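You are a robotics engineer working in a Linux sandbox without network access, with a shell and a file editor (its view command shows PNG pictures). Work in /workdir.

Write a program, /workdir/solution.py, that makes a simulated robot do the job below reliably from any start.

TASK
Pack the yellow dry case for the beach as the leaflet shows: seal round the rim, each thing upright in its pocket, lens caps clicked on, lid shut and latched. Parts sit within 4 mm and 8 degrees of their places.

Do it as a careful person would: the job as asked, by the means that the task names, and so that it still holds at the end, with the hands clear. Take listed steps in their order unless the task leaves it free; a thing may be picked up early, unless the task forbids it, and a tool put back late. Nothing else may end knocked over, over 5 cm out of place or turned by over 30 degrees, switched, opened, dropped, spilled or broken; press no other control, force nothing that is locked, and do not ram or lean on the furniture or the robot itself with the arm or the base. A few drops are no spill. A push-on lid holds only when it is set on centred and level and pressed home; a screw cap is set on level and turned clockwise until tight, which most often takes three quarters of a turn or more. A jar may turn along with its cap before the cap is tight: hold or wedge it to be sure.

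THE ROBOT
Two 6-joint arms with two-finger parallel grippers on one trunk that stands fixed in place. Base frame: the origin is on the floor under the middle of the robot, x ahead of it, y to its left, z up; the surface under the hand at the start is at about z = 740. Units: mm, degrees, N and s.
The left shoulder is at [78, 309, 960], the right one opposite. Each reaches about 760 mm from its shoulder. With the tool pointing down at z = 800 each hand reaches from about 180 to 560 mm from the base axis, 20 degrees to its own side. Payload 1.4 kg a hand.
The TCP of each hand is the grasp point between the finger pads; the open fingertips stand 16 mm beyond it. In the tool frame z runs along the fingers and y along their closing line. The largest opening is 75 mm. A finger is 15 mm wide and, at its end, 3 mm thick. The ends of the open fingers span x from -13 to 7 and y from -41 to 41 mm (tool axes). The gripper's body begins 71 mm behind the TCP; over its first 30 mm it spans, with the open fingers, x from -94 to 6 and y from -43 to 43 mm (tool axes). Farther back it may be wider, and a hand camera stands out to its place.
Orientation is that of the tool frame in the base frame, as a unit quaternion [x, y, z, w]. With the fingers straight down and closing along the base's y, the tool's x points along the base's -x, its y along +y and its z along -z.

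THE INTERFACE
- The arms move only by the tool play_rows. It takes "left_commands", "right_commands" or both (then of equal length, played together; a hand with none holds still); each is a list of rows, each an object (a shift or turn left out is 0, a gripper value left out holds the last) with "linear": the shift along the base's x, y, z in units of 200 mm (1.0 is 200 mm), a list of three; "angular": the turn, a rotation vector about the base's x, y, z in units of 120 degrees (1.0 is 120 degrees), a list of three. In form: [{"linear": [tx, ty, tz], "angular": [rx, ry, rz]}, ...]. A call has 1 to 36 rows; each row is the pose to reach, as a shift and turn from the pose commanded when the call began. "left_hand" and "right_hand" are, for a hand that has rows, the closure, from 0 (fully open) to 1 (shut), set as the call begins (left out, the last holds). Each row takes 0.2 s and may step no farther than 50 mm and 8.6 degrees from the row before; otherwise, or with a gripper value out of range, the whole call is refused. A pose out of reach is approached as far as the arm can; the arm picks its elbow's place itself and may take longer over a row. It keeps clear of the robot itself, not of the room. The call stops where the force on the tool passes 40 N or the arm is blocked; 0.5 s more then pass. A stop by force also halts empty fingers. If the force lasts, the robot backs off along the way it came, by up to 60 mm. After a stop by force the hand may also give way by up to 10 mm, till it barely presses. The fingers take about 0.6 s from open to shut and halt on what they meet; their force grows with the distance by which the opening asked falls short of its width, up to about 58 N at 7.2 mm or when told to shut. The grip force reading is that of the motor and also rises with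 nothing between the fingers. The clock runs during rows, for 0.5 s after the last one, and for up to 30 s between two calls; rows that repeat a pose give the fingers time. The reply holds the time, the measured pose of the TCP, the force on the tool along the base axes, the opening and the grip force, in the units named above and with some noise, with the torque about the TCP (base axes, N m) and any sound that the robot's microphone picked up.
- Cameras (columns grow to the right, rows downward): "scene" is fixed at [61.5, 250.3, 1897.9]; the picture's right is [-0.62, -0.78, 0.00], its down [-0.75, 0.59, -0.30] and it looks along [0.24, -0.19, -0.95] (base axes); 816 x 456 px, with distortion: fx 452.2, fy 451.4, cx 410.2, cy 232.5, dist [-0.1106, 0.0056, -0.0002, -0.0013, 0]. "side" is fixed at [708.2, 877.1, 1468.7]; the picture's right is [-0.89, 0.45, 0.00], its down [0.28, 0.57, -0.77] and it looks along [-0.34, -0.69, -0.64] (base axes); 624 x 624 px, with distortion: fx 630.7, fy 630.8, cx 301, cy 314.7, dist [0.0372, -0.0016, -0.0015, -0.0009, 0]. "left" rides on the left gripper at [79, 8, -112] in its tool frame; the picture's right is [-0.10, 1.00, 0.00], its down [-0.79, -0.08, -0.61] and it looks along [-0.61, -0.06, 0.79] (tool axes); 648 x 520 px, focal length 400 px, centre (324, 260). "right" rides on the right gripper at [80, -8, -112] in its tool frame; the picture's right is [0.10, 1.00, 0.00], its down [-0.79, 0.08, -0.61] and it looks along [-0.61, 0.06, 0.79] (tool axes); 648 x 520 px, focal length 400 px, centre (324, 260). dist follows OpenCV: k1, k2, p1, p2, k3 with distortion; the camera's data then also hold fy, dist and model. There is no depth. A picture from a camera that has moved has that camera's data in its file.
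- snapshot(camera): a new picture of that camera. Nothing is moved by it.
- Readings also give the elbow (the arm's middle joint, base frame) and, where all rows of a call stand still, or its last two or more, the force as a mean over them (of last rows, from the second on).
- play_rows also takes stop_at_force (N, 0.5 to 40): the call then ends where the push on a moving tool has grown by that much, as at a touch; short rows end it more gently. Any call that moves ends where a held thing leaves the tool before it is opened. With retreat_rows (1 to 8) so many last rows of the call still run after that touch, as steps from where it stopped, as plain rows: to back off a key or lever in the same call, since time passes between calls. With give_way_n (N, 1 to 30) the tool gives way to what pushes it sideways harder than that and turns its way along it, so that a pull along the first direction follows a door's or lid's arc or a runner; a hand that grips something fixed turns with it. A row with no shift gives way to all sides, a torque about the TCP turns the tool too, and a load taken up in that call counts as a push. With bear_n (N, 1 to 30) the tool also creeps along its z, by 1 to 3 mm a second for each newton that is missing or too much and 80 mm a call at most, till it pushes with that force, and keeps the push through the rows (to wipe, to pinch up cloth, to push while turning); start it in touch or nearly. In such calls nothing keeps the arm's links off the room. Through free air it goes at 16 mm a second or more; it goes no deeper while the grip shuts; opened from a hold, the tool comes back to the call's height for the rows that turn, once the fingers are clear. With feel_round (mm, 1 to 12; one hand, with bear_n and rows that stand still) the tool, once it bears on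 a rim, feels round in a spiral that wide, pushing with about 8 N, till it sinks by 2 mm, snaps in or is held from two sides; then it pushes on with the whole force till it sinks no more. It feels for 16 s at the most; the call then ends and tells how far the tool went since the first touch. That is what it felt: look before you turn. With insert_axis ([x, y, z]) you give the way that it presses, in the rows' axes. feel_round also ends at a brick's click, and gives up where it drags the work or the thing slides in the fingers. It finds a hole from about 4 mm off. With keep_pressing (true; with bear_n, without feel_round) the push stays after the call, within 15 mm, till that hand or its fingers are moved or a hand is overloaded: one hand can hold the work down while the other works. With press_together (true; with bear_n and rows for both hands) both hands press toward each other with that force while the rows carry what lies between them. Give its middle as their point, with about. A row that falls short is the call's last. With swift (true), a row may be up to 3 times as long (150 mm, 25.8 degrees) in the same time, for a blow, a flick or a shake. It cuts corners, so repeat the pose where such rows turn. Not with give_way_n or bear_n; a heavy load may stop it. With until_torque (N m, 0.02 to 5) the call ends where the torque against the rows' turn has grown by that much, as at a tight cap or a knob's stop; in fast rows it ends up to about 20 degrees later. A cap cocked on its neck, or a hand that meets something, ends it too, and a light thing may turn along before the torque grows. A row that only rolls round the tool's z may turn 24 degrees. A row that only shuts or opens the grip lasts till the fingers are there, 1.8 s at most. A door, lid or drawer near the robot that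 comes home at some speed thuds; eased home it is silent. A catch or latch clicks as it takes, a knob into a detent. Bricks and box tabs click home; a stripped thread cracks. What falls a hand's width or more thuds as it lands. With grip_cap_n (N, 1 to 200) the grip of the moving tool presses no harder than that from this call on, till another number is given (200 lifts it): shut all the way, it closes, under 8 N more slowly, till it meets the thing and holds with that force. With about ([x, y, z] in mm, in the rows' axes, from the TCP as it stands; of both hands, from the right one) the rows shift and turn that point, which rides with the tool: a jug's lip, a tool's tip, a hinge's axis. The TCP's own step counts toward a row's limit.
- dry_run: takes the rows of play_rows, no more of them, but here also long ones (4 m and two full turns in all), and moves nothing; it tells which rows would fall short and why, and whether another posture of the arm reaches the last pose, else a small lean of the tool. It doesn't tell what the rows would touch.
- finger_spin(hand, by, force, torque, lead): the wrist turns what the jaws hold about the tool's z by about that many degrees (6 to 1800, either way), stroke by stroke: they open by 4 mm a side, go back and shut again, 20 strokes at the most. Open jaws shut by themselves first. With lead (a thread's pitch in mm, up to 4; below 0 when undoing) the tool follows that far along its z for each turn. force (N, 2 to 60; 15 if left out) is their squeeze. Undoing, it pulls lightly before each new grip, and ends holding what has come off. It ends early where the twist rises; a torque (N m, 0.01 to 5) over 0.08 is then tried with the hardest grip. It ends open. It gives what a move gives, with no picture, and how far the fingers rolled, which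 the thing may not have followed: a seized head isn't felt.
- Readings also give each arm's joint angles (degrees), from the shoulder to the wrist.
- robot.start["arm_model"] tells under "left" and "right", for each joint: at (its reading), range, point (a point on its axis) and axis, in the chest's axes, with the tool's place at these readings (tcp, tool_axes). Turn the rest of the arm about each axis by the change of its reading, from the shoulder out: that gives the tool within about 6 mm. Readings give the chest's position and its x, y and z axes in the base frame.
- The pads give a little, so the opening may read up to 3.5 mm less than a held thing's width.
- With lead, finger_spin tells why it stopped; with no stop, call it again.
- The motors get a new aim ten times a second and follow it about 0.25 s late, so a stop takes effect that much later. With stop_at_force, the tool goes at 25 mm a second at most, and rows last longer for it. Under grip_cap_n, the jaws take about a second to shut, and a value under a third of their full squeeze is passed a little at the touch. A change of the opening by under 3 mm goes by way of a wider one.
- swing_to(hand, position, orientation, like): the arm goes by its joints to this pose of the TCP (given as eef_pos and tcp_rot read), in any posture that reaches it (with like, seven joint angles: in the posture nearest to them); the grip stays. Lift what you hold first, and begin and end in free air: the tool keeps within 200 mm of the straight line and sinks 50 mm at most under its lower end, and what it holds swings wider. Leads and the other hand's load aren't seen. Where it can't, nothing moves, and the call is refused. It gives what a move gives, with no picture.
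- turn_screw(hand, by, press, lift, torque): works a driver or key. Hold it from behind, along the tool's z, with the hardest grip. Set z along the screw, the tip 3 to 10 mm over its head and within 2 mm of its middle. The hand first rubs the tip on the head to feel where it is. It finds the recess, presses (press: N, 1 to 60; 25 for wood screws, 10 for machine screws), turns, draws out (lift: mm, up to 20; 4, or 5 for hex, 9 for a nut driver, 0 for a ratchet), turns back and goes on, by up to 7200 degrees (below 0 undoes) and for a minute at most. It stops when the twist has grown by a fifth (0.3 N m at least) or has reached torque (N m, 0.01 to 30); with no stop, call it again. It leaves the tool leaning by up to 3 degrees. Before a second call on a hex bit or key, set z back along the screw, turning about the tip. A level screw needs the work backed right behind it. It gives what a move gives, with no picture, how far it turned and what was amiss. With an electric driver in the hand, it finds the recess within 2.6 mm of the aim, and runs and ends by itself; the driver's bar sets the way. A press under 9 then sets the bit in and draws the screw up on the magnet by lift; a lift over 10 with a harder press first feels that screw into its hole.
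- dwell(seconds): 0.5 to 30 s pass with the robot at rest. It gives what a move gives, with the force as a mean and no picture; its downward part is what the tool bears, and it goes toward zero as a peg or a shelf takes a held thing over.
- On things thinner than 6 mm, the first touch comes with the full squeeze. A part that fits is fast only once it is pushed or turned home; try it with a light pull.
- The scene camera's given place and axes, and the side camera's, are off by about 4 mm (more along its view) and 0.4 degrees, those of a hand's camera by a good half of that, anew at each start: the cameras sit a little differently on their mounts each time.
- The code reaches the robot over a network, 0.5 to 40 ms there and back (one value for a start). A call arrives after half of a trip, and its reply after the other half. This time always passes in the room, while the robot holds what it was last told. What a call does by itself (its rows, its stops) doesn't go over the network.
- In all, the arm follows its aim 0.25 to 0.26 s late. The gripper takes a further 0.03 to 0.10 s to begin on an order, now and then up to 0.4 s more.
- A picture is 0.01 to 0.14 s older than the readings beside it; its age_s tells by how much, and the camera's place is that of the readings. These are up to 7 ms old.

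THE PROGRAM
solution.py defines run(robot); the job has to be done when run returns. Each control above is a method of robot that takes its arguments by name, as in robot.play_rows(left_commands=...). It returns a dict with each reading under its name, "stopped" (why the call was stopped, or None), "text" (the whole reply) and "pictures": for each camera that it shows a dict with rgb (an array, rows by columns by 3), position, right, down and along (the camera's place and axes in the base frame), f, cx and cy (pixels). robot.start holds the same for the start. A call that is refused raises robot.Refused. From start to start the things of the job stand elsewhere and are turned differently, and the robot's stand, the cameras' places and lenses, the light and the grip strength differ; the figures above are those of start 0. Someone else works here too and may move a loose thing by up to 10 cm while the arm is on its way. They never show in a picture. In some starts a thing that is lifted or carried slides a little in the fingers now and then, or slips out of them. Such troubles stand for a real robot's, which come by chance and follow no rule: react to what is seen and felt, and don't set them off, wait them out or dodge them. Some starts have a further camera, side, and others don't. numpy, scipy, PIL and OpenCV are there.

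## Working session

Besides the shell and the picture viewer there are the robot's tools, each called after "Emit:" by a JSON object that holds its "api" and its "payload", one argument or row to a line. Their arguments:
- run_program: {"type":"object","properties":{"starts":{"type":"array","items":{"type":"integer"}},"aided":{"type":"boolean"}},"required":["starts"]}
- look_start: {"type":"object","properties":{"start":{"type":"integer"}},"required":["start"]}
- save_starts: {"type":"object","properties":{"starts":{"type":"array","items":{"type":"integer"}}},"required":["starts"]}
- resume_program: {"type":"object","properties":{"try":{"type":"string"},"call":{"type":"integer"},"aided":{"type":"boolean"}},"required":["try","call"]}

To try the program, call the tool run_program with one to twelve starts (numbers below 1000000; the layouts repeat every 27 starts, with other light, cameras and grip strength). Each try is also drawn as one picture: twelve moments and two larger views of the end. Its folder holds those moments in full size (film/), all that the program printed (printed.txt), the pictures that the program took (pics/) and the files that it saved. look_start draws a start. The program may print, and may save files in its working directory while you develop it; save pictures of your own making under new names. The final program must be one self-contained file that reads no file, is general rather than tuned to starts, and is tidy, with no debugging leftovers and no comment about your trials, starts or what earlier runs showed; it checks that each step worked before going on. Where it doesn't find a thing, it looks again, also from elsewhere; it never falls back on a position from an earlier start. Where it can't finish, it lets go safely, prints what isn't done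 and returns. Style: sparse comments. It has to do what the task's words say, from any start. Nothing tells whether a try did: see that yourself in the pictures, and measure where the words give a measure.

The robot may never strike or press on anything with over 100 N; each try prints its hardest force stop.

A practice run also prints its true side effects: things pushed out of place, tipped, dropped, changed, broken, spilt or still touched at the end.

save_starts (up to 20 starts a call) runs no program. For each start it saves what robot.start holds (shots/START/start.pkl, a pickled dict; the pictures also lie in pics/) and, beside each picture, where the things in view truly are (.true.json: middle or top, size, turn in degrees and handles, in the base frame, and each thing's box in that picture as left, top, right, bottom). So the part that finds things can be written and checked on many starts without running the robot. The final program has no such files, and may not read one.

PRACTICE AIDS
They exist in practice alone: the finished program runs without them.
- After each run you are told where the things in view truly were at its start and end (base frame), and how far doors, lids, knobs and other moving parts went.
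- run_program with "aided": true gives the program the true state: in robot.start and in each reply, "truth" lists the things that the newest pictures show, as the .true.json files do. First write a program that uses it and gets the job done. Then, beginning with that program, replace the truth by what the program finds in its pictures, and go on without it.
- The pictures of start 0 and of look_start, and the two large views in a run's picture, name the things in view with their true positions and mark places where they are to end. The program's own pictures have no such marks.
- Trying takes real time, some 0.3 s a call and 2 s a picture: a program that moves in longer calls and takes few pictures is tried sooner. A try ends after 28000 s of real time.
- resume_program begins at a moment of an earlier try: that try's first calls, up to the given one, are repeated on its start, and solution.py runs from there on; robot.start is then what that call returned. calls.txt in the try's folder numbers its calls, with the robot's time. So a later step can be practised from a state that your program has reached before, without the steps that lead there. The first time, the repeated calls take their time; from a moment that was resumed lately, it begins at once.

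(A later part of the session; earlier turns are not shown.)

```bash
cd /workdir; sed -n 1,280p src/f_world.py
```

```text
# ---------------------------------------------------------------- what is where

@lru_cache
def rim_points(name):
    a, b, height = SHAPES[name].size / (2, 2, 1)
    if name == "seal":
        rims = [rectangle_edges((0, 0), half, 0, GREY, spacing, 0) for half, spacing in (((136, 93), 12), ((a, 8), 400))]
    elif SHAPES[name].is_round:
        rims = [circle_edges((0, 0), a, z, GREY, 12) for z in (0, height)]
    else:
        rims = [rectangle_edges((0, 0), (a, b), z, GREY, min(12, 2 * a), 0) for z in (0, height)]
    return np.vstack(rims)[:, :3]


class Thing:
    def __init__(self, name, T):
        self.name, self.T, self.shape = name, T, SHAPES[name]
        self.is_sure, self.may_be_upended, self.failed_grips, self.origin = T is not None, False, [], np.zeros(2)

    @property
    def centre(self):
        return apply(self.T, (0, 0, self.shape.height / 2))

    @property
    def foot(self):
        return np.r_[self.centre[:2], self.balls(self.T)[:, 2].min()]

    def misgivings(self, poses):
        """A cost for tool poses that are turned much like one that failed."""
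        return sum(2 * np.exp(3 * ((poses * T)[..., :3, :3].sum((-1, -2)) - 3)) for T in self.failed_grips)

    def solids(self, margin=0.0):
        if self.name == "seal":
            return [Solid(self.T @ shift(*at), (-a, -b, 0), (a, b, 12), margin=margin) for a, b, at in SEAL_BARS]
        a, b, height = self.shape.size / (2, 2, 1)
        return [Solid(self.T, (-a, -b, 0), (a, b, height), self.shape.is_round, margin)]

    def balls(self, T):
        """Points on the thing's edges if it stood at T, as balls."""
        points = apply(T, rim_points(self.name))
        return np.c_[points, np.zeros(len(points))]


def lid_solids(T):
    return [Solid(T, (-134, -91, LID_TOP - 4), (134, 91, LID_TOP)), Solid(T, (-22, -111, 48), (22, -90, 56)),
            *[Solid(T @ shift(side * LATCH_X), (-15, -101, 48), (15, -90, 54)) for side in (-1, 1)],
            *[Solid(T @ shift(*at), (1 - a, 1 - b, 47), (a - 1, b - 1, LID_TOP - 2)) for a, b, at in SEAL_BARS[:4]]]


def latch_solids(T):
    return [Solid(T, (-15, -8, 0), (15, -2, 56)), Solid(T, (-15, -8, 0), (15, 5, 40))]


def tray_solids(T):
    (a, b), (c, d) = LIP, LIP_OUTER
    solids = [Solid(T, (-BODY[0], -BODY[1], 0), (*BODY, FOAM_Z)), Solid(T, (-100, 96, 20), (100, 108, 54))]
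    for S in (T, T @ rot(2, 180)):
        solids += [Solid(S, (a, -d, 0), (c, d, LIP_Z)), Solid(S, (-c, b, 0), (c, d, LIP_Z))]
    return solids + [Solid(T @ shift(side * LATCH_X), (-22, -108, 12), (22, -94, 30)) for side in (-1, 1)]


def park_pose(hand, turn=0):
    return fk(hand, (-SIGN[hand] * turn, -52, 115, 80, 0, 0))


class World:
    """Keeps the places of everything, and calibrates the arms by what they see."""

    def __init__(self, robot):
        self.robot, self.state = robot, dict(robot.start)
        self.arms = [Arm(robot, hand, self.state) for hand in HANDS]
        self.case = self.leaflet = self.scene = None
        self.scene_error = np.eye(4)
        self.loose, self.filled = [], []
        self.lid, self.latches = LID_OPEN, {-1: LATCH_OPEN, 1: LATCH_OPEN}
        self.wall_y, self.front_x = -520.0, 150
        spread = [1.6, 1.2, 1.4, 4, 3, 4, 0.03, 0.08, 0.5]
        self.covariance = np.diag(np.square(spread * 2 + [7, 7, 1.5]))

    # ---- obstacles

    def other(self, arm):
        return self.arms[arm is self.arms[0]]

    def packed(self):
        return [Thing(name, self.case @ shift(x, y, z)) for name, x, y, z in self.filled]

    def room_solids(self):
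        base = np.eye(4)
        solids = [Solid(base, (-999, -1500, 0), (1500, 1500, TABLE_Z)),
                  Solid(base, (-200, -420, 793), (161, 420, 853), margin=4), Solid(base, (-70, -40, 0), (10, 40, 1400)),
                  Solid(base, (-999, -1500, 0), (1500, self.wall_y, 1400))]
        if self.leaflet is not None:
            solids.append(Solid(self.leaflet @ LEAFLET_LEAN, (-212, 0, 0), (212, 4, 298), margin=10))
        return solids

    def case_solids(self, lid=True, latches=(-1, 1)):
        if self.case is None:
            return []
        solids = tray_solids(self.case) + [s for thing in self.packed() for s in thing.solids()]
        solids += [s for side in latches for s in latch_solids(self.case @ latch_frame(side, self.latches[side]))]
        return solids + lid_solids(self.case @ lid_frame(self.lid)) * lid

    def fixtures(self, but=(), **parts):
        """Everything that stands about, except the given things."""
        return self.room_solids() + self.case_solids(**parts) + [
            s for thing in self.loose if thing not in but for s in thing.solids(1.5 * (thing.name != "stand"))]

    def solids(self, arm=None, but=(), **parts):
        """The same with the other arm."""
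        return self.fixtures(but, **parts) + [
            s for a in self.arms if a is not arm for s in arm_solids(a.hand, ik(a.hand, a.pose))]

    def shelves(self):
        """The bodies of the case and the stand, each with the height and colour of its top."""
        stands = [(thing.solids()[0], TABLE_Z + thing.shape.height, WOOD) for thing in self.loose if thing.name == "stand"]
        return [(tray_solids(self.case)[0], TABLE_Z + FOAM_Z, FOAM)] + stands

    def surface(self, point):
        """Height and colour of what is under a point."""
        below = np.r_[point[:2], TABLE_Z + 9]
        return next((top for body, *top in self.shelves() if body.distance(below) < 0), (TABLE_Z, GREY))

    def sunk(self, thing):
        """How deep the thing's foot stands in a slot or pocket."""
        return 0 if thing.shape.is_large else max(self.surface(thing.centre)[0] - max(thing.foot[2], TABLE_Z), 0)

    def riders(self, stand):
        return [t for t in self.loose if stand.name == "stand" and t is not stand and self.surface(t.centre)[1] == WOOD]

    def bedded(self, name, T):
        """The pose laid flat on what is under it; None if that is more than a small change."""
        thing, up = Thing(name, T), T[2, :3]
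        up = up * ((1, 1, 0) if thing.shape.is_round and abs(up[2]) < 0.7 else abs(up) == abs(up).max())
        thing.T = shift(*thing.centre) @ exp6(np.r_[0, 0, 0, np.cross(T[:3, :3] @ up, UP) / RAD]) @ shift(*-thing.centre) @ T
        B = shift(z=(TABLE_Z if thing.shape.is_large else self.surface(thing.centre)[0]) - thing.foot[2]) @ thing.T
        return B if abs(thing.balls(B) - thing.balls(T)).max() < 5 else None

    def screens(self, arm=None, but=()):
        """What blocks the view; the lid is clear."""
        return self.solids(arm, but, lid=False)[1:]

    # ---- calibration

    def correct(self, arm, view, fit):
        """Kalman update of the joint errors and the case's place. Gives the case's pose as this view shows it."""
        seen = arm.mount @ inv(view.T) @ fit.T
        x = prior = np.r_[self.arms[0].errors, self.arms[1].errors, self.case[:2, 3], yaw_of(self.case)]
        own = slice(0, 9) if arm is self.arms[0] else slice(9, 18)

        def misfit(x):
            return log6(inv(flat(*x[18:])) @ arm.true(view.read, x[own]) @ seen)

        noise = 3 * fit.covariance + np.diag(np.square([1.1, 1.1, 0.9, 0.2, 0.2, 0.2]))
        P = self.covariance + np.diag(np.square(([0.015] * 6 + [0] * 3) * 2 + [0.15, 0.15, 0.05]))
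        for k in range(3):
            r = misfit(x)
            H = np.array([misfit(x + 0.01 * e) - r for e in np.eye(21)]).T * 100
            if k == 0 and r @ np.linalg.solve(H @ P @ H.T + noise, r) > 45:
                NOTE("case moved", r=r)
                P += np.diag(np.square([0] * 18 + [50, 50, 20]))
            K = P @ H.T @ inv(H @ P @ H.T + noise)
            x = prior - K @ (r + H @ (prior - x))
        self.covariance = P - K @ H @ P
        self.arms[0].errors, self.arms[1].errors, self.case = x[:9], x[9:18], flat(*x[18:])
        view.T = arm.true(view.read) @ arm.mount
        return arm.true(view.read) @ seen

    def fit_mount(self, arm, view):
        fit = Fit([finger_source(view, arm.opening)], np.eye(4), (1.4, 1.4, 2.5, 0.2, 0.2, 0.2), arm.mount)
        if fit.quality > 0.5:
            arm.mount = inv(fit.T) @ arm.mount
        return fit.quality > 0.5

    def fit_case(self, view, extra=(), but=(), doubt=1.0):
        """Edge fit of the case, widening the search if need be; None if it is not seen."""
        things = self.loose + self.packed() * bool(self.lid)
        screens = [s for thing in things if thing not in but for s in thing.solids()] + list(extra)
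        source = case_source(view, self.filled, screens + self.room_solids()[1:2], not self.lid)
        spread = np.array([1.5, 1.5, 1.2, 0.3, 0.3, 0.5])
        fit = Fit([source], self.case, spread * doubt)
        if fit.quality < 0.62:
            turns = rot(2, yaw_of(self.case) + np.arange(-24, 25, 3))
            starts = [self.case]
            for _, T in search(view, CASE, self.case[:2, 3], 125, turns, 4, screens)[:1]:
                # Either the case has shifted, or the camera points another way than is read.
                a, b = (apply(C, (0, 0, FOAM_Z)) - view.eye for C in (self.case, T))
                swivel = exp6(np.r_[0, 0, 0, np.cross(a, b) / (a @ b) / RAD]) @ rot(2, yaw_of(inv(self.case) @ T))
                starts += [T, shift(*view.eye) @ swivel @ shift(*-view.eye) @ self.case][:2 if doubt > 3 else 1]
            wide = [Fit([source], T, spread * [3, 3, doubt, doubt, doubt, 3]) for T in starts]
            fit = max([fit] + [f for f in wide if f.count > 70], key=lambda f: f.quality + 0.08 * (f is fit))
        NOTE("case", fit=fit, d=log6(inv(self.case) @ fit.T))
        return fit if fit.quality > 0.5 and fit.count > 30 else None

    def follow_case(self, arm, view, thing):
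        """If the thing is at the case, sets the view so that it shows the case just where it is reckoned to be."""
        if self.shelves()[0][0].distance(thing.centre) < 60:
            fit = self.fit_case(view, but=[thing], doubt=1.5)
            if fit:
                seen = self.correct(arm, view, fit)
                view.T = self.case @ inv(seen) @ view.T

    def view_case(self, point, arm=None):
        """Takes a fresh fix of the case, looking at a point of it. Gives the view and the case's pose in it."""
        views = []
        for distance in (270, 310, 350):
            arm, view = self.look_at(apply(self.case, point), distance, (), views, arm)
            views.append(view)
            fit = self.fit_case(view, doubt=1.5)
            if fit:
                return view, self.correct(arm, view, fit)
        raise Setback("the %s case is not to be seen" % ("open" if self.lid else "shut"))

    def calibrate(self, arm):
        """Looks at the case from postures that differ as much as possible."""
        if not self.fit_mount(arm, arm.view_of(self.robot.start["pictures"][arm.hand])):
            self.fit_mount(arm, arm.look())
        used, good = [], 0
        while good < 5:
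            if len(used) == 10:
                raise Setback("the %s camera does not find the case" % arm.hand)
            distance, room = ((340, 50), (290, 40), (250, 30))[min(good, 2)]
            poses = self.vantages(arm, apply(self.case, (0, 0, FOAM_Z)), (distance, distance + 60), room)
            q = ik(arm.hand, poses) * [3, 2, 2, 1.5, 1.5, 1]
            k = norm(q[:, None] - used, axis=2).min(1).argmax() if used else 0
            used.append(q[k])
            arm.travel(poses[k], self.solids(arm), 75)
            view = arm.look()
            fit = self.fit_case(view, doubt=(6, 3.5, 2.5, 2, 2)[good])
            if fit:
                self.correct(arm, view, fit)
                good += 1

    # ---- looking

    def vantages(self, arm, point, distances, room=20, but=(), steepest=42):
        """Clear poses whose camera looks at the point, the most downward views first."""
        eye, ray = arm.mount[:3, 3], arm.mount[:3, :3] @ (0, -0.28, 0.96)
        away = point - shoulder(arm.hand)
        heading = np.arctan2(away[1], away[0]) / RAD
        yaw, lean, side = np.mgrid[-100:101:20, -15:61:7.5, -20:21:20].reshape(3, -1)
        turns = rot(2, heading) @ rot(1, -lean) @ rot(0, side) @ rot(2, yaw) @ rot(1, 180)
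        poses = np.vstack([shift(*point) @ turns @ shift(*-(eye + d * ray)) for d in distances])
        slant = np.arccos(-poses[:, 2, :3] @ ray) / RAD
        keep = (arm.slack(poses) > 7) & (slant < steepest)
        poses = poses[keep][np.argsort(slant[keep] + 0.12 * abs(ik(arm.hand, poses[keep])[:, 5]))]
        poses = poses[arm_clearance(arm.hand, ik(arm.hand, poses), 75, self.solids(arm), enough=room + 1.0) > room]
        eyes = (poses @ arm.mount)[:, :3, 3]
        walls = [solid_planes(s, 6) for s in self.solids(arm, but)[1:] if s.distance(point) > 12]
        open_view = ~hidden(eyes, point, walls)
        if not open_view.any() and steepest < 60:
            return self.vantages(arm, point, [*distances, max(distances) + 80], room, but, steepest + 10)
        if not len(poses):
            raise Setback("nowhere to look from")
        return poses[open_view] if open_view.any() else poses

    def park(self, arm, turn=0):
        if norm(gap(arm.pose, park_pose(arm.hand, turn))) > 25:
            arm.travel(park_pose(arm.hand, turn), self.solids(arm))

    def view_scene(self, rank=0):
        """A picture from above, with the arms where they hide least (or second least, and so on)."""
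        x, y = np.mgrid[200:720:25, -450:700:25].reshape(2, -1)
        eye = np.array(self.robot.start["pictures"]["scene"]["position"])
        for arm in self.arms:
            def cover(turn):
                bodies = [solid_planes(s) for s in arm_solids(arm.hand, ik(arm.hand, park_pose(arm.hand, turn)))]
                return hidden(np.c_[x, y, TABLE_Z + 0 * x], eye, bodies).sum()
            self.park(arm, sorted((0, 25, 50), key=cover)[rank % 3])
        picture = self.robot.snapshot(camera="scene")["pictures"]["scene"]
        return View(picture, self.scene_error @ camera_pose(picture))

    def find_furniture(self):
        for attempt in range(3):
            view = self.scene = self.view_scene(-attempt)
            screens = self.screens()
            found = sweep(view, CASE, (250, -350), (720, 550), 330, turns_for(CASE, 7), 7, screens)
            if found and found[0][0] > 0.5:
```

```bash
cd /workdir; sed -n 281,549p src/f_world.py
```

```text
                break
        else:
            raise Setback("the case is not to be seen")
        self.case = Fit([case_source(view, solids=screens)], found[0][1], (5, 5, 0, 0, 0, 2.5)).T
        found = sweep(view, LEAFLET, (480, -520), (900, 520), 180, rot(2, np.arange(-112, -66, 4)), 9, screens)
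        if found and found[0][0] > 0.5:
            self.leaflet = Fit([shape_source(view, LEAFLET, screens)], found[0][1], (8, 8, 0, 0, 0, 2)).T
        self.front_x = table_front(view, screens + self.case_solids())

    def screens_near(self, thing, radius, arm):
        but = [thing] + [rider for rider in self.riders(thing) if rider.name == "phone"]
        screens = [s for s in self.screens(arm, but) if s.distance(thing.centre) < radius + 330]
        return screens if self.sunk(thing) > 4 else [s for s in screens if s.distance(thing.foot) > 4]

    def fit_thing(self, view, thing, T, screens, spread, pivot):
        """Edge fit by the thing's colours; where shade or clutter spoil that, by any edges, which counts for less."""
        ground = GREY if thing.shape.is_large else self.surface(Thing(thing.name, T).centre)[1]
        fit = Fit([shape_source(view, thing.shape, screens, ground=ground)], T, spread, pivot)
        if fit.quality > 0.6:
            return fit
        plain = Fit([shape_source(view, thing.shape, screens, ground=None)], T, spread, pivot)
        plain.quality -= 0.15
        return max(fit, plain, key=lambda f: f.quality)

    def spot(self, view, thing, radius=0, arm=None, least=1.22):
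        """The thing's pose in this view: as it was or, given a radius, upright on the table. None if it is not there."""
        shape, screens, sunk = thing.shape, self.screens_near(thing, radius, arm), self.sunk(thing) > 4
        grain = max(shape.size.max() / 90, norm(thing.centre - view.eye) / 170)
        bedded = self.bedded(thing.name, thing.T)
        if radius:
            found = search(view, shape, thing.foot[:2], radius, turns_for(shape, grain), grain, screens)
            found = [f for f in found if f[0] > 0.42 and self.is_vacant(thing, f[1])]
        else:
            was = Thing(thing.name, thing.T if bedded is None else bedded)
            ground = GREY if shape.is_large else self.surface(was.centre)[1]
            found = search(view, shape, was.foot[:2], 10, [shift(*-was.foot) @ was.T], grain, screens, was.foot[2], ground)
            found = [f for f in found[:2] if f[0] > 0.42]
            if not any(score > 0.6 for score, _ in found):
                found.append((0.55, was.T))

        def refined(T):
            tilts = (0.3, 0.3) if radius or bedded is not None else (5, 0.3) if sunk else (3, 3)
            spin = 0 if shape.is_round and abs(T[2, 2]) > 0.9 else 250 / shape.size.max()
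            level = shift(*Thing(thing.name, T).foot) @ rot(2, yaw_of(T))
            return self.fit_thing(view, thing, T, screens, (2, 2, 1.2, *tilts, spin), level)

        fits = [(score + fit.quality, fit) for score, T in found[:3] for fit in [refined(T)]]
        merit, fit = max(fits, key=lambda f: f[0], default=(0, None))
        NOTE("spot", name=thing.name, radius=radius, merit=round(merit, 2), fit=fit)
        return fit.T if merit > least and fit.quality > 0.45 else None

    def spot_in_slot(self, view, thing, arm):
        """Seen edge-on, a thing in the stand is placed by the stand; its own edges only tell how it leans."""
        stand = self.find("stand")
        start = flat(*stand.T[:2, 3], yaw_of(stand.T))
        for _ in range(2):
            fit = Fit([shape_source(view, BARE_STAND, self.screens(arm, [stand]))], start, (3, 3, 1.5, 0.3, 0.3, 1.5))
            NOTE("slot", d=fit.step @ fit.basis, fit=fit)
            if fit.quality < 0.45:
                return None
            self.put(stand, fit.T)
            start = fit.T
        fit = self.fit_thing(view, thing, thing.T, self.screens(arm, [thing]), (0.1, 0.7, 0.1, 4, 0.1, 0.5), thing.T)
        NOTE("spot", name=thing.name, fit=fit)
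        return fit.T if fit.quality > 0.35 else None

    def guesses(self, view, thing, radius, screens):
        """Scores and poses for a thing that may lie any way up on the table, the stand or the case."""
        shape, point = thing.shape, thing.centre
        grain = min(max(shape.size.max() / 32, norm(point - view.eye) / 220), 4)
        areas = [(screens, TABLE_Z, GREY)]
        for body, z, ground in self.shelves():
            if body.distance(point) < radius:
                above = [s for s in screens if s.distance(body.T[:3, 3]) > -8.5]
                areas.append((above, z, ground))
        found = [(score + 0.06 * (abs(rest[2, :3]).max() > 0.99), T, above)
                 for above, z, ground in areas for rest in shape.tumbles(30)
                 for score, T in search(view, shape, point[:2], radius, turns_for(shape, grain, rest), grain, above, z, ground)
                 if T[0, 3] > self.front_x and self.surface(Thing(thing.name, T).centre)[0] == z]
        return sorted(found, key=lambda f: -f[0])[:10]

    def spot_fallen(self, view, thing, radius, arm, hints=()):
        """The pose of a thing that may lie anyhow, tested and ranged by a second view; None if it is not there."""
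        def refined(seen, T, screens, spread):
            centre = Thing(thing.name, T).centre
            ray = centre - view.eye
            pivot = shift(*centre) @ rot(2, np.arctan2(ray[1], ray[0]) / RAD) @ rot(1, np.arccos(ray[2] / norm(ray)) / RAD)
            return self.fit_thing(seen, thing, T, screens, np.r_[spread, np.full(3, min(400 / thing.shape.size[0], 6))], pivot)

        around = [s for s in self.screens(arm, [thing]) if s.distance(thing.centre) < radius + 330]
        hints = [T for T in hints if norm(T[:2, 3] - thing.centre[:2]) < radius]
        guesses = self.guesses(view, thing, radius, around) + [(0.9, T, around) for T in hints]
        fits = [(score + fit.quality * min(fit.count / 30, 1), fit, screens)
                for score, T, screens in guesses for fit in [refined(view, T, screens, (2, 2, 4))]]
        fits = [f for f in sorted(fits, key=lambda f: -f[0])[:5] if f[0] > 1.1]
        NOTE("guess", name=thing.name, scores=np.array([100 * g[0] for g in guesses]), merits=np.array([100 * f[0] for f in fits]), fit=fits and fits[0][1])
        if not fits:
            return None
        second = self.look_at(Thing(thing.name, fits[0][1].T).centre, 250, [thing], [view], arm)[1]
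        self.follow_case(arm, second, thing)
        fits = [(merit + fit.quality - (not self.is_at_rest(thing, fit.T, hints)), fit) for merit, first, screens in fits
                for fit in [refined(second, first.T, screens, (2.5, 2.5, 10))]]
        merit, fit = max(fits, key=lambda f: f[0])
        bedded = self.bedded(thing.name, fit.T)
        NOTE("fallen", name=thing.name, merits=np.array([100 * f[0] for f in fits]), at=Thing(thing.name, fit.T).centre, up=fit.T[2, :3], bedded=bedded is not None, fit=fit)
        return None if fit.quality < 0.53 or merit < 2 else fit.T if bedded is None else bedded

    def is_at_rest(self, thing, T, hints):
        """Whether the thing at T touches something, yet runs into nothing but the slot or pocket of a hint."""
        room = clearance(thing.balls(T)[None], self.fixtures([thing]))[0]
        return room < 8 and (room > -6 or any(norm(gap(T, hint)[:2]) < 12 and lean_of(T) < 30 for hint in hints))

    def is_vacant(self, thing, T):
        """Whether the thing could stand at T without running into another."""
        but = [t for t in self.loose if t is thing or not t.is_sure] + self.riders(thing)
        balls = thing.balls(T)
        if thing.name != "seal":
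            plan = np.vstack([balls, balls.mean(0)]) * (1, 1, 0, 0)
            balls = np.vstack([plan + (0, 0, TABLE_Z + z, 0) for z in (7, min(thing.shape.height, 35))])
        return T[0, 3] > self.front_x and clearance(balls[None], self.fixtures(but, lid=False)[4:])[0] > -5

    def find(self, name):
        return next((thing for thing in self.loose if thing.name == name), None)

    def put(self, thing, T):
        """Takes note of a new pose; what stands in the stand goes with it."""
        for rider in self.riders(thing):
            rider.T = T @ inv(thing.T) @ rider.T
        thing.T, thing.is_sure = T, True
        self.wall_y = min(self.wall_y, T[1, 3] - 235)

    def check_others(self, view, arm, but=None):
        """Follows the things that stand in plain view, in case one has been moved."""
        for thing in self.loose:
            ray = thing.centre - view.eye
            stands = thing.foot[2] < TABLE_Z + 4 and lean_of(thing.T) < 20 and not self.sunk(thing)
            if thing is but or not stands or norm(ray) > 480 or ray[2] > -0.5 * norm(ray):
                continue
            if view.sees(thing.balls(thing.T)[:, :3] + UP, self.screens(arm, [thing] + self.riders(thing))).mean() > 0.8:
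                for radius in (0, 115) if thing.is_sure else (25,):
                    T = self.spot(view, thing, radius, arm)
                    if T is not None:
                        self.put(thing, flat(*T[:2, 3], yaw_of(T)))
                        break

    def look_at(self, point, distance, but=(), earlier=(), arm=None):
        """A picture of the point, from another side than the earlier ones."""
        arm = arm or min(self.arms, key=lambda a: norm(point - shoulder(a.hand)))
        self.park(self.other(arm))
        poses = self.vantages(arm, point, (distance, distance + 50), but=but)
        apart = np.full(len(poses), 0.6 * distance)
        for view in earlier:
            apart = np.minimum(apart, norm((poses @ arm.mount)[:, :2, 3] - view.eye[:2], axis=1))
        arm.travel(poses[apart.argmax()], self.solids(arm), 75)
        return arm, arm.look()

    def leads(self, view, thing):
        """Likely upright poses of the thing anywhere on the table in the scene picture."""
        shape, grain = thing.shape, 5 if thing.shape.is_large else 3.2
        screens = self.screens(but=[t for t in self.loose if t is thing or not t.is_sure] + self.riders(thing))
        found = sweep(view, shape, (self.front_x, -560), (860, 920), 370, turns_for(shape, grain), grain, screens)
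        return [f for f in found[:10] if self.is_vacant(thing, f[1])]

    def changes(self, thing):
        """Places where the scene picture has changed by about the thing's size, the likeliest first."""
        before, now = self.scene, self.view_scene()
        old, new = (cv2.GaussianBlur(view.tones, (0, 0), 0.8) for view in (before, now))
        change = np.maximum(new - cv2.dilate(old, None), cv2.erode(old, None) - new).max(2)
        x, y = np.mgrid[self.front_x - 20:900:4, -620:960:4]
        points = np.dstack([x, y, TABLE_Z + 15 + 0 * x])
        for body, z, _ in self.shelves():
            points[body.distance(points) < 0, 2] = z + 12
        seen = now.sees(points.reshape(-1, 3), self.solids()[len(self.fixtures()):]).reshape(x.shape)
        change = np.clip(View.sample(change, now.project(points)) / 0.12 - 0.5, 0, 1) * seen
        change = cv2.GaussianBlur(change, (0, 0), thing.shape.size.max() / 10)
        peaks = (change >= cv2.dilate(change, np.ones((15, 15)))) & (change > max(0.25 * change.max(), 0.02))
        odds = change[peaks] / (1 + 3 * (norm(points[peaks, :2] - thing.origin, axis=1) < 15))
        NOTE("changes", at=points[peaks][np.argsort(-odds)[:4], :2].tolist(), odds=np.sort(100 * odds)[::-1][:4])
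        return points[peaks][np.argsort(-odds)[:3]]

    def blind_spots(self, count):
        """Middles of the largest patches near the things that the scene camera does not see."""
        x, y = np.mgrid[self.front_x + 40:760:20, -500:850:20].reshape(2, -1)
        points = np.c_[x, y, TABLE_Z + 8 + 0 * x]
        points = points[clearance(np.c_[points, 0 * x][:, None], self.fixtures()[1:]) > 20]
        points = points[~self.scene.sees(points, self.screens())]
        weight = sum(np.exp(-norm(points - thing.centre, axis=1) / 100) for thing in self.loose) + np.full(len(points), 0.02)
        near, spots = norm(points[:, None] - points, axis=2) < 110, []
        while len(spots) < count and weight.any():
            k = (near @ weight).argmax()
            spots.append(points[k])
            weight[near[k]] = 0
        return spots

    def likely_places(self, thing):
        """Points to look for a thing at, each with a radius: where the scene camera suggests, and at last everywhere."""
        last = [] if thing.T is None else [(thing.centre, 125)]
        if thing.is_sure:
            changes = [(point, 25 + 0.4 * thing.shape.size.max()) for point in self.changes(thing)]
            yield from changes + last + changes + [(apply(self.case, (0, 0, FOAM_Z)), 140)]
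        yield from ((T[:3, 3], 70) for score, T in self.leads(self.view_scene(), thing)[:4] if score > 0.55)
        yield from last + [(point, 130) for point in self.blind_spots(3)]
        yield from ((T[:3, 3], 70) for _, T in self.leads(self.view_scene(-1), thing)[:3])
        yield from (((x, y, TABLE_Z), 130) for x in range(self.front_x + 90, 760, 190) for y in range(-420, 800, 200))

    def seek(self, thing, hints=()):
        """Finds a thing that is not where it was thought to be; the hints are poses that it may well have."""
        last, views, stands = thing.T, [], thing.name == "stand" or not thing.is_sure
        riders = [(rider, inv(last) @ rider.T) for rider in self.riders(thing)]
        self.loose = [t for t in self.loose if t not in dict(riders)]
        for point, radius in self.likely_places(thing):
            thing.T = flat(*point[:2], 0, max(point[2] - thing.shape.height / 2, TABLE_Z))
            with suppress(Setback):
                arm, view = self.look_at(thing.centre, 400 if thing.name == "seal" else 290, [thing], views)
                views.append(view)
                self.follow_case(arm, view, thing)
                T = self.spot(view, thing, radius, arm, 1.3 if stands else 1.6)
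                if T is None and not stands:
                    T = self.spot_fallen(view, thing, radius, arm, hints)
                if T is not None:
                    self.put(thing, T)
                    thing.may_be_upended |= lean_of(T) > 40
                    for rider, seat in riders:
                        rider.T = T @ seat
                        self.loose.append(rider)
                    self.check_others(view, arm, thing)
                    return
        raise Setback("the %s is not to be found" % thing.name)

    def place_roughly(self):
        """Shares out the scene picture's best matches among the things; gives those that got none."""
        names = ["stand"] + [place[0] for place in PLACES if SHAPES[place[0]].turn != 360]
        found = sorted(((score + (name in names[:2]), name, T) for name in set(names)
                        for score, T in self.leads(self.scene, Thing(name, None))), key=lambda f: -f[0])
        for _, name, T in found:
            if name in names and self.is_vacant(Thing(name, T), T):
                names.remove(name)
                self.loose.append(Thing(name, T))
        return [Thing(name, None) for name in names]

    def survey(self):
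        self.find_furniture()
        unplaced, before = self.place_roughly(), self.case
        for arm in self.arms:
            self.park(self.other(arm))
            self.calibrate(arm)
        self.scene_error = self.case @ inv(before)
        if self.leaflet is not None:
            self.leaflet = self.scene_error @ self.leaflet
        for thing in self.loose:
            thing.T, thing.is_sure = self.scene_error @ thing.T, False
        doubtful = sorted(self.loose, key=lambda t: (t.name != "stand", t.T[1, 3]))
        for thing in doubtful:
            if not thing.is_sure:
                arm, view = self.look_at(thing.centre, 400 if thing.name == "seal" else 330, [thing])
                T = self.spot(view, thing, 25, arm)
                if T is not None:
                    self.put(thing, flat(*T[:2, 3], yaw_of(T)))
                    self.fill_stand(thing)
                self.check_others(view, arm, thing)
        self.loose = [thing for thing in self.loose if thing.is_sure]
        for thing in [t for t in doubtful if not t.is_sure] + unplaced:
            self.seek(thing)
            self.loose.append(thing)
            self.fill_stand(thing)

    def fill_stand(self, thing):
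        if thing.name == "stand":
            self.loose += [Thing(name, thing.T @ shift(x, y, STAND_FLOOR_Z)) for name, x, y in STAND_SLOTS]
```

```bash
cd /workdir; cat src/g_grasp.py
```

```text
# ---------------------------------------------------------------- choosing grasps

# How far (lean, twist) the pads may be off a thing's faces; closing then draws it into line.
SQUARE = [(0, 0)]
SKEWS = (SQUARE, [(lean, twist) for lean in (0, -4, 4, -8, 8) for twist in (0, -12, 12)],
         [(lean, twist) for lean in (0, -12, 12, -16, 16, -20, 20) for twist in (0, -12, 12, -24, 24)])
PASS_COST = 4.0


def way_out(poses, distance, upward=1.0):
    """The poses drawn back along the fingers and, by that weight, upward."""
    out = np.multiply(UP, upward) - poses[..., :3, 2]
    moved = poses.copy()
    moved[..., :3, 3] += distance * out / norm(out, axis=-1, keepdims=True)
    return moved


def dipped(x, y, z, yaw, tilt):
    """The tool pose whose fingertips reach down to z."""
    return tool((x, y, z + max(16 * np.cos(tilt * RAD) + a * np.sin(tilt * RAD) for a in (7, -6))), yaw, tilt)


def tipped(x, y, z, tilt):
    """The same with the fingertips, rather than the TCP, over x and y."""
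    return dipped(x - 11 * np.sin(tilt * RAD), y, z, 0, tilt)


def columns(rows):
    return tuple(np.array(column) for column in zip(*rows))


def clears_palm(name, grasp):
    return Thing(name, None).balls(inv(grasp))[:, 2].min() > -46


def seal_grasps():
    rows = []
    for tilt, side in itertools.product(range(-20, 66, 5), (-1, 1)):
        for face, wall, stations in ((0, 89.8, (-105, -70, -35, 0, 40, 80)), (90, 132.9, (-64, -46, -28, 28, 55))):
            rows += [(rot(2, face) @ tipped(along, side * wall, 4.5, tilt), 6, 0, (tilt / 32) ** 2 + ((along + 30) / 45) ** 2)
                     for along in stations]
    return columns(rows)


@lru_cache
def top_grasps(name, lean=0):
    """Tool poses in the thing's frame, its extent across and along the pads, and a cost."""
    if name == "seal":
        return seal_grasps()
    shape, rows = SHAPES[name], []
    faces = (0, 90) if name in ("battery", "card reader") else (0, 180) if shape.turn == 360 else (0,)
    depths = (-5.5,) if "cap" in name else (10, 6) if "lens" in name else (-2, -6) if name == "card" else (8, 2, -4)
    pivot = shift(z=shape.height * (0.3 if shape.turn == 360 else 0.7))
    for face, (rank, depth), tilt in itertools.product(faces, enumerate(depths), range(-45, 76, 5)):
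        length, width = shape.size[:2][::-1 if face == 90 else 1]
        for along in (0, -15, -30, -45, 20) if length > 60 else (0,):
            G = dipped(along, 0, shape.height - depth - 16, 0, tilt)
            if abs(along) < length / 2 - 5 and clears_palm(name, rot(2, face) @ G):
                cost = (tilt / 32) ** 2 + 0.5 * rank ** 2 + (along / 22) ** 2 + 0.3 * (width > length)
                spread = 2 * (shape.height - pivot[2, 3]) * np.sin(abs(lean) * RAD)
                rows.append((rot(2, face) @ pivot @ rot(0, lean) @ inv(pivot) @ G, width + spread, length, cost))
    return columns(rows)


@lru_cache
def all_grasps(name):
    """Tool poses, widths and costs of the grasps from every side."""
    shape, rows = SHAPES[name], []
    for rest, face, tilt in itertools.product(shape.rests, (0, 90, 180, 270), range(-30, 46, 15)):
        back = inv(rot(2, face) @ rest)
        length, width, height = shape.size @ abs(back[:3, :3])
        if width > 67 or (shape.is_round and abs(back[0, 1]) < 0.5):
            continue
        is_rolling = shape.is_round and abs(back[2, 0]) > 0.5
        depths = [height / 2 + 7] if is_rolling else sorted({min(depth, height - 1.2) for depth in (11, 20)})
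        reach = 0 if shape.is_round and not is_rolling else max(0.4 * length - 4, 0)
        for depth, along in itertools.product(depths, sorted({-reach, 0, reach})):
            G = back @ tipped(along, 0, height - depth, tilt)
            cost = (tilt / 60) ** 2 + (along / 40) ** 2 + 8 / depth
            if clears_palm(name, G):
                rows += [(rot(2, turn) @ G, width, cost) for turn in range(0, 180 if shape.is_round else 1, 30)]
    return columns(rows)


def pose_costs(arm, poses, openings, solids, rise, upward=1.0, enough=7.0, leaves=True):
    """What it costs to work at each pose and to leave it; infinite where the arm cannot."""
    openings = np.broadcast_to(openings, len(poses))
    stations = [poses, way_out(poses, 20, upward), way_out(poses, HOVER, upward), shift(z=rise) @ poses][:4 if leaves else 1]
    free = np.min([arm.slack(P) for P in stations], 0)
    room = np.where(free > 2.5, enough, -1.0)
    for P, opening in itertools.product(stations, np.unique(openings)):
        k = np.flatnonzero((room > 0.5) & (openings == opening))
        if len(k):
            room[k] = np.minimum(room[k], arm_clearance(arm.hand, ik(arm.hand, P[k]), opening, solids, None, enough))
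    cost = (np.maximum(14 - free, 0) / 8) ** 3 + ((enough - room) / 5.5) ** 2
    return np.where((room > 0.5) & (openings < 80), cost, np.inf)


def cheapest(costs, count):
    order = np.argsort(costs)[:count]
    return order[np.isfinite(costs[order])]


class Hold:
    """A hand's grasp of a thing: the tool's pose in the thing's frame, and the same before the fingers close.

    The goal is where this grasp puts the thing; the meeting is where it takes the thing from the other hand.
    """

    def __init__(self, arm, thing, grasp, width, cost, goal=None):
        self.arm, self.thing, self.width, self.cost, self.goal = arm, thing, width, cost, goal
        self.grasp = self.reach = grasp
        self.opening = min(width + 14, 75)
        self.meeting, self.first_grasp, self.views = None, None, []

    @property
    def is_held(self):
        return self.first_grasp is not None and max(self.width - 5, 0.5) < self.arm.opening < self.width + 5

    @property
    def load(self):
        return self.thing.balls(inv(self.grasp))

    @property
    def pose(self):
        return self.arm.pose @ inv(self.grasp)


class Access:
    """For each top grasp of a thing at T: the arm's cheapest tool pose, the opening it needs, and the cost."""

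    def __init__(self, arm, thing, T, solids, spare, rise, skews=SQUARE):
        self.arm, self.thing, self.T = arm, thing, T
        self.grasps, self.widths = top_grasps(thing.name)[:2]
        self.cost = np.full(len(self.grasps), np.inf)
        self.poses, self.openings = np.zeros_like(self.grasps), np.zeros(len(self.grasps))
        turn = thing.shape.turn
        for (lean, twist), upward in itertools.product(skews, (1.0,) if skews is SQUARE else (1.0, 0.0)):
            if twist and turn != 180:
                continue
            G, width, length, cost = top_grasps(thing.name, lean)
            poses = T @ rot(2, np.arange(0, 360, turn or 15) + twist)[:, None] @ G
            opening = width + spare + length * np.sin(abs(twist) * RAD)
            costs = pose_costs(arm, poses.reshape(-1, 4, 4), np.tile(opening, len(poses)), solids, rise, upward)
            costs = costs.reshape(len(poses), -1) + cost / 2 + 0.6 * abs(lean) + 0.15 * abs(twist) + thing.misgivings(poses)
            k = np.flatnonzero(costs.min(0) < self.cost)
            self.cost[k], self.openings[k], self.poses[k] = costs.min(0)[k], opening[k], poses[costs.argmin(0)[k], k]

    def taking(self, k, give=None):
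        hold = Hold(self.arm, self.thing, self.grasps[k], self.widths[k], self.cost[k])
        hold.reach, hold.opening = inv(self.T) @ self.poses[k], min(self.openings[k], 75)
        if give:
            hold.goal, hold.cost = give.poses[k] @ inv(hold.grasp), hold.cost + give.cost[k]
        return hold

    def givings(self):
        turns = rot(2, np.arange(0, 360, self.thing.shape.turn or 30))
        return [Hold(self.arm, self.thing, G, self.widths[k], self.cost[k], self.poses[k] @ inv(G))
                for k in self.varied(40) for G in turns @ self.grasps[k]]

    def varied(self, count):
        """The cheapest grasps, leaving out those that are much like a cheaper one."""
        kept = []
        for k in cheapest(self.cost, 400):
            if len(kept) < count and all(norm(gap(self.grasps[k], self.grasps[j])) > 12 for j in kept):
                kept.append(k)
        return kept


def lying_holds(world, thing, solids):
    grasps, widths, costs = all_grasps(thing.name)
    poses = thing.T @ grasps
    k = np.flatnonzero(poses[:, 2, 2] < -0.3)
    holds = []
    for arm in world.arms:
        total = costs[k] + thing.misgivings(poses[k]) + 2 + 2 * poses[k, 2, 2]
        total += pose_costs(arm, poses[k], widths[k] + 10, solids, world.sunk(thing) + 6)
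        holds += [Hold(arm, thing, grasps[k[j]], widths[k[j]], total[j]) for j in cheapest(total, 10)]
    for hold in holds:
        hold.opening = min(hold.width + 10, 75)
    return holds


def pass_costs(hold, options):
    """What it costs each of the other hand's holds to take over; infinite where the grippers are in each other's way."""
    grasps = inv(hold.grasp) @ np.array([option.grasp for option in options])
    widths = np.array([option.width for option in options])
    solids = hand_solids(np.eye(4), hold.width)
    room = np.where(grasps[:, 2, 2] < 0.4, 14.0, -1.0)
    stations = [(grasps @ shift(z=-d), 14) for d in (0, 20, 45)] + [(shift(z=d) @ grasps, 0) for d in (0, 20, 45)]
    for (P, spare), width in itertools.product(stations, np.unique(widths)):
        k = np.flatnonzero((room > 3) & (widths == width))
        room[k] = np.minimum(room[k], clearance(moved_balls(P[k], hand_balls(width + spare)), solids, 14.0))
    return np.where(room > 3, [option.cost for option in options] + ((14 - room) / 6) ** 2 + PASS_COST, np.inf)


def plan_meeting(world, hold, onward):
    """A pose, low and if possible beside the case, in which the thing can change hands; or None."""
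    solids = world.fixtures([hold.thing])
    turns = np.tile(np.eye(4), (3000, 1, 1))
    turns[:, :3, :3] = Rotation.random(len(turns), random_state=0).as_matrix()
    across = turns[:, 1] @ (hold.grasp - onward.grasp)[:, 2] * SIGN[hold.arm.hand]
    turns = turns[np.argsort(-across)[:500]] @ shift(z=-hold.thing.shape.height / 2)
    T = np.vstack([shift(x, y, TABLE_Z + z) @ turns for x in (300, 380, 460) for y in (-160, -80, 0, 80, 160)
                   for z in (110, 160, 220)])
    stations = [(h, T @ h.grasp @ shift(z=-d)) for h in (hold, onward) for d in (0, HOVER)]
    free = np.min([h.arm.slack(P) for h, P in stations], 0)
    cost = (np.maximum(20 - free, 0) / 8) ** 2 + (T[:, 2, 3] + np.maximum(world.front_x + 115 - T[:, 0, 3], 0)) / 60
    cost -= np.minimum(norm(T[:, :2, 3] - world.case[:2, 3], axis=1), 220) / 100
    k = cheapest(np.where(free > 8, cost, np.inf), 600)
    for h, P in stations:
        k = k[arm_clearance(h.arm.hand, ik(h.arm.hand, P[k]), h.opening, solids, h.load) > 22]
    for j in k[:40]:
        giver = arm_solids(hold.arm.hand, ik(hold.arm.hand, stations[0][1][j]), hold.width)
        balls = arm_balls(onward.arm.hand, [ik(onward.arm.hand, P[j]) for _, P in stations[2:]], onward.opening)
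        if min(clearance(balls, giver[:3]).min(), clearance(balls[:, -13:], giver).min()) > 18:
            return T[j]
    return None


def plan_passes(world, firsts, gives, limit=np.inf):
    """The cheapest run of holds that starts with one of the first and ends at the goal; or None."""
    thing, order = gives[0].thing, itertools.count()
    to_come = {world.other(give.arm): PASS_COST + min(give.cost.min(), PASS_COST + min(g.cost.min() for g in gives))
               for give in gives}
    options = {give.arm: (give.givings(), [Hold(give.arm, thing, *row) for row in zip(*all_grasps(thing.name))])
               for give in gives}
    queue = sorted((hold.cost + to_come[hold.arm], next(order), [hold]) for hold in firsts)
    for _ in range(70):
        if not queue or queue[0][0] >= limit:
            break
        *earlier, hold = chain = heapq.heappop(queue)[2]
        if earlier:
            hold.meeting = plan_meeting(world, earlier[-1], hold)
            if hold.meeting is None:
                continue
            if hold.goal is not None:
                return chain
        for group in filter(None, options[world.other(hold.arm)]):
            costs = pass_costs(hold, group)
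            for k in cheapest(costs, 3):
                onward = copy(group[k])
                onward.cost = hold.cost + costs[k]
                hope = onward.cost + (to_come[onward.arm] if onward.goal is None else 0) - 1.5 * len(chain)
                heapq.heappush(queue, (hope, next(order), chain + [onward]))
    return None


def plan_gives(world, thing, place):
    name, x, y, z = place
    goal = world.case @ shift(x, y, LIP_Z - DEPTHS[name] if name == "seal" else z)
    for skews in (SQUARE, [(-3, 0), (3, 0)]):
        gives = [Access(arm, thing, goal, world.fixtures([thing]), 4, DEPTHS[name] + 6, skews) for arm in world.arms]
        if min(give.cost.min() for give in gives) < np.inf:
            break
    return gives


def plan_holds(world, thing, place):
    """The holds, hand after hand, that bring the thing to its place; or None."""
    solids, gives = world.fixtures([thing]), plan_gives(world, thing, place)
    for skews in SKEWS if lean_of(thing.T) < 40 else ():
        takes = [Access(arm, thing, thing.T, solids, 12, world.sunk(thing) + 6, skews) for arm in world.arms]
        direct = [take.taking(k, give) for take, give in zip(takes, gives) for k in cheapest(take.cost + give.cost, 1)]
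        chain = sorted(direct, key=lambda hold: hold.cost)[:1]
        limit = chain[0].cost - 4 if chain else np.inf
        if thing.name != "seal" and limit > PASS_COST:
            chain = plan_passes(world, [take.taking(k) for take in takes for k in take.varied(12)], gives, limit) or chain
        if chain:
            return chain
    return None if thing.name == "seal" else plan_passes(world, lying_holds(world, thing, solids), gives)


def plan_rests(world, hold):
    """Poses in which the held thing can be left, the best first: as it stood, or on a roomy patch of the table."""
    arm, thing = hold.arm, hold.thing
    solids = world.solids(arm, [thing])
    T = np.array([flat(x, y, yaw) @ rest for x in range(world.front_x + 100, 620, 50) for y in range(-400, 600, 50)
                  for yaw in range(0, 360, 30) for rest in thing.shape.rests if (rest @ hold.grasp)[2, 2] < -0.3])
    room = clearance(moved_balls(T, thing.balls(np.eye(4))), solids[1:], 60.0)
    cost = np.where(room > 10, norm(T[:, :3, 3] - thing.T[:3, 3], axis=1) / 150 - room / 15 - 2 * T[:, 2, 2], np.inf)
    T, cost = np.vstack([[thing.T], T]), np.r_[-10 if lean_of(thing.T) < 15 else np.inf, cost]
    k = cheapest(np.where(arm.slack(T @ hold.grasp) > 2.5, cost, np.inf), 400)
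    cost = cost[k] + pose_costs(arm, shift(z=2) @ T[k] @ hold.grasp, hold.width + 8, solids, 8)
    return T[k[cheapest(cost, 4)]]
```

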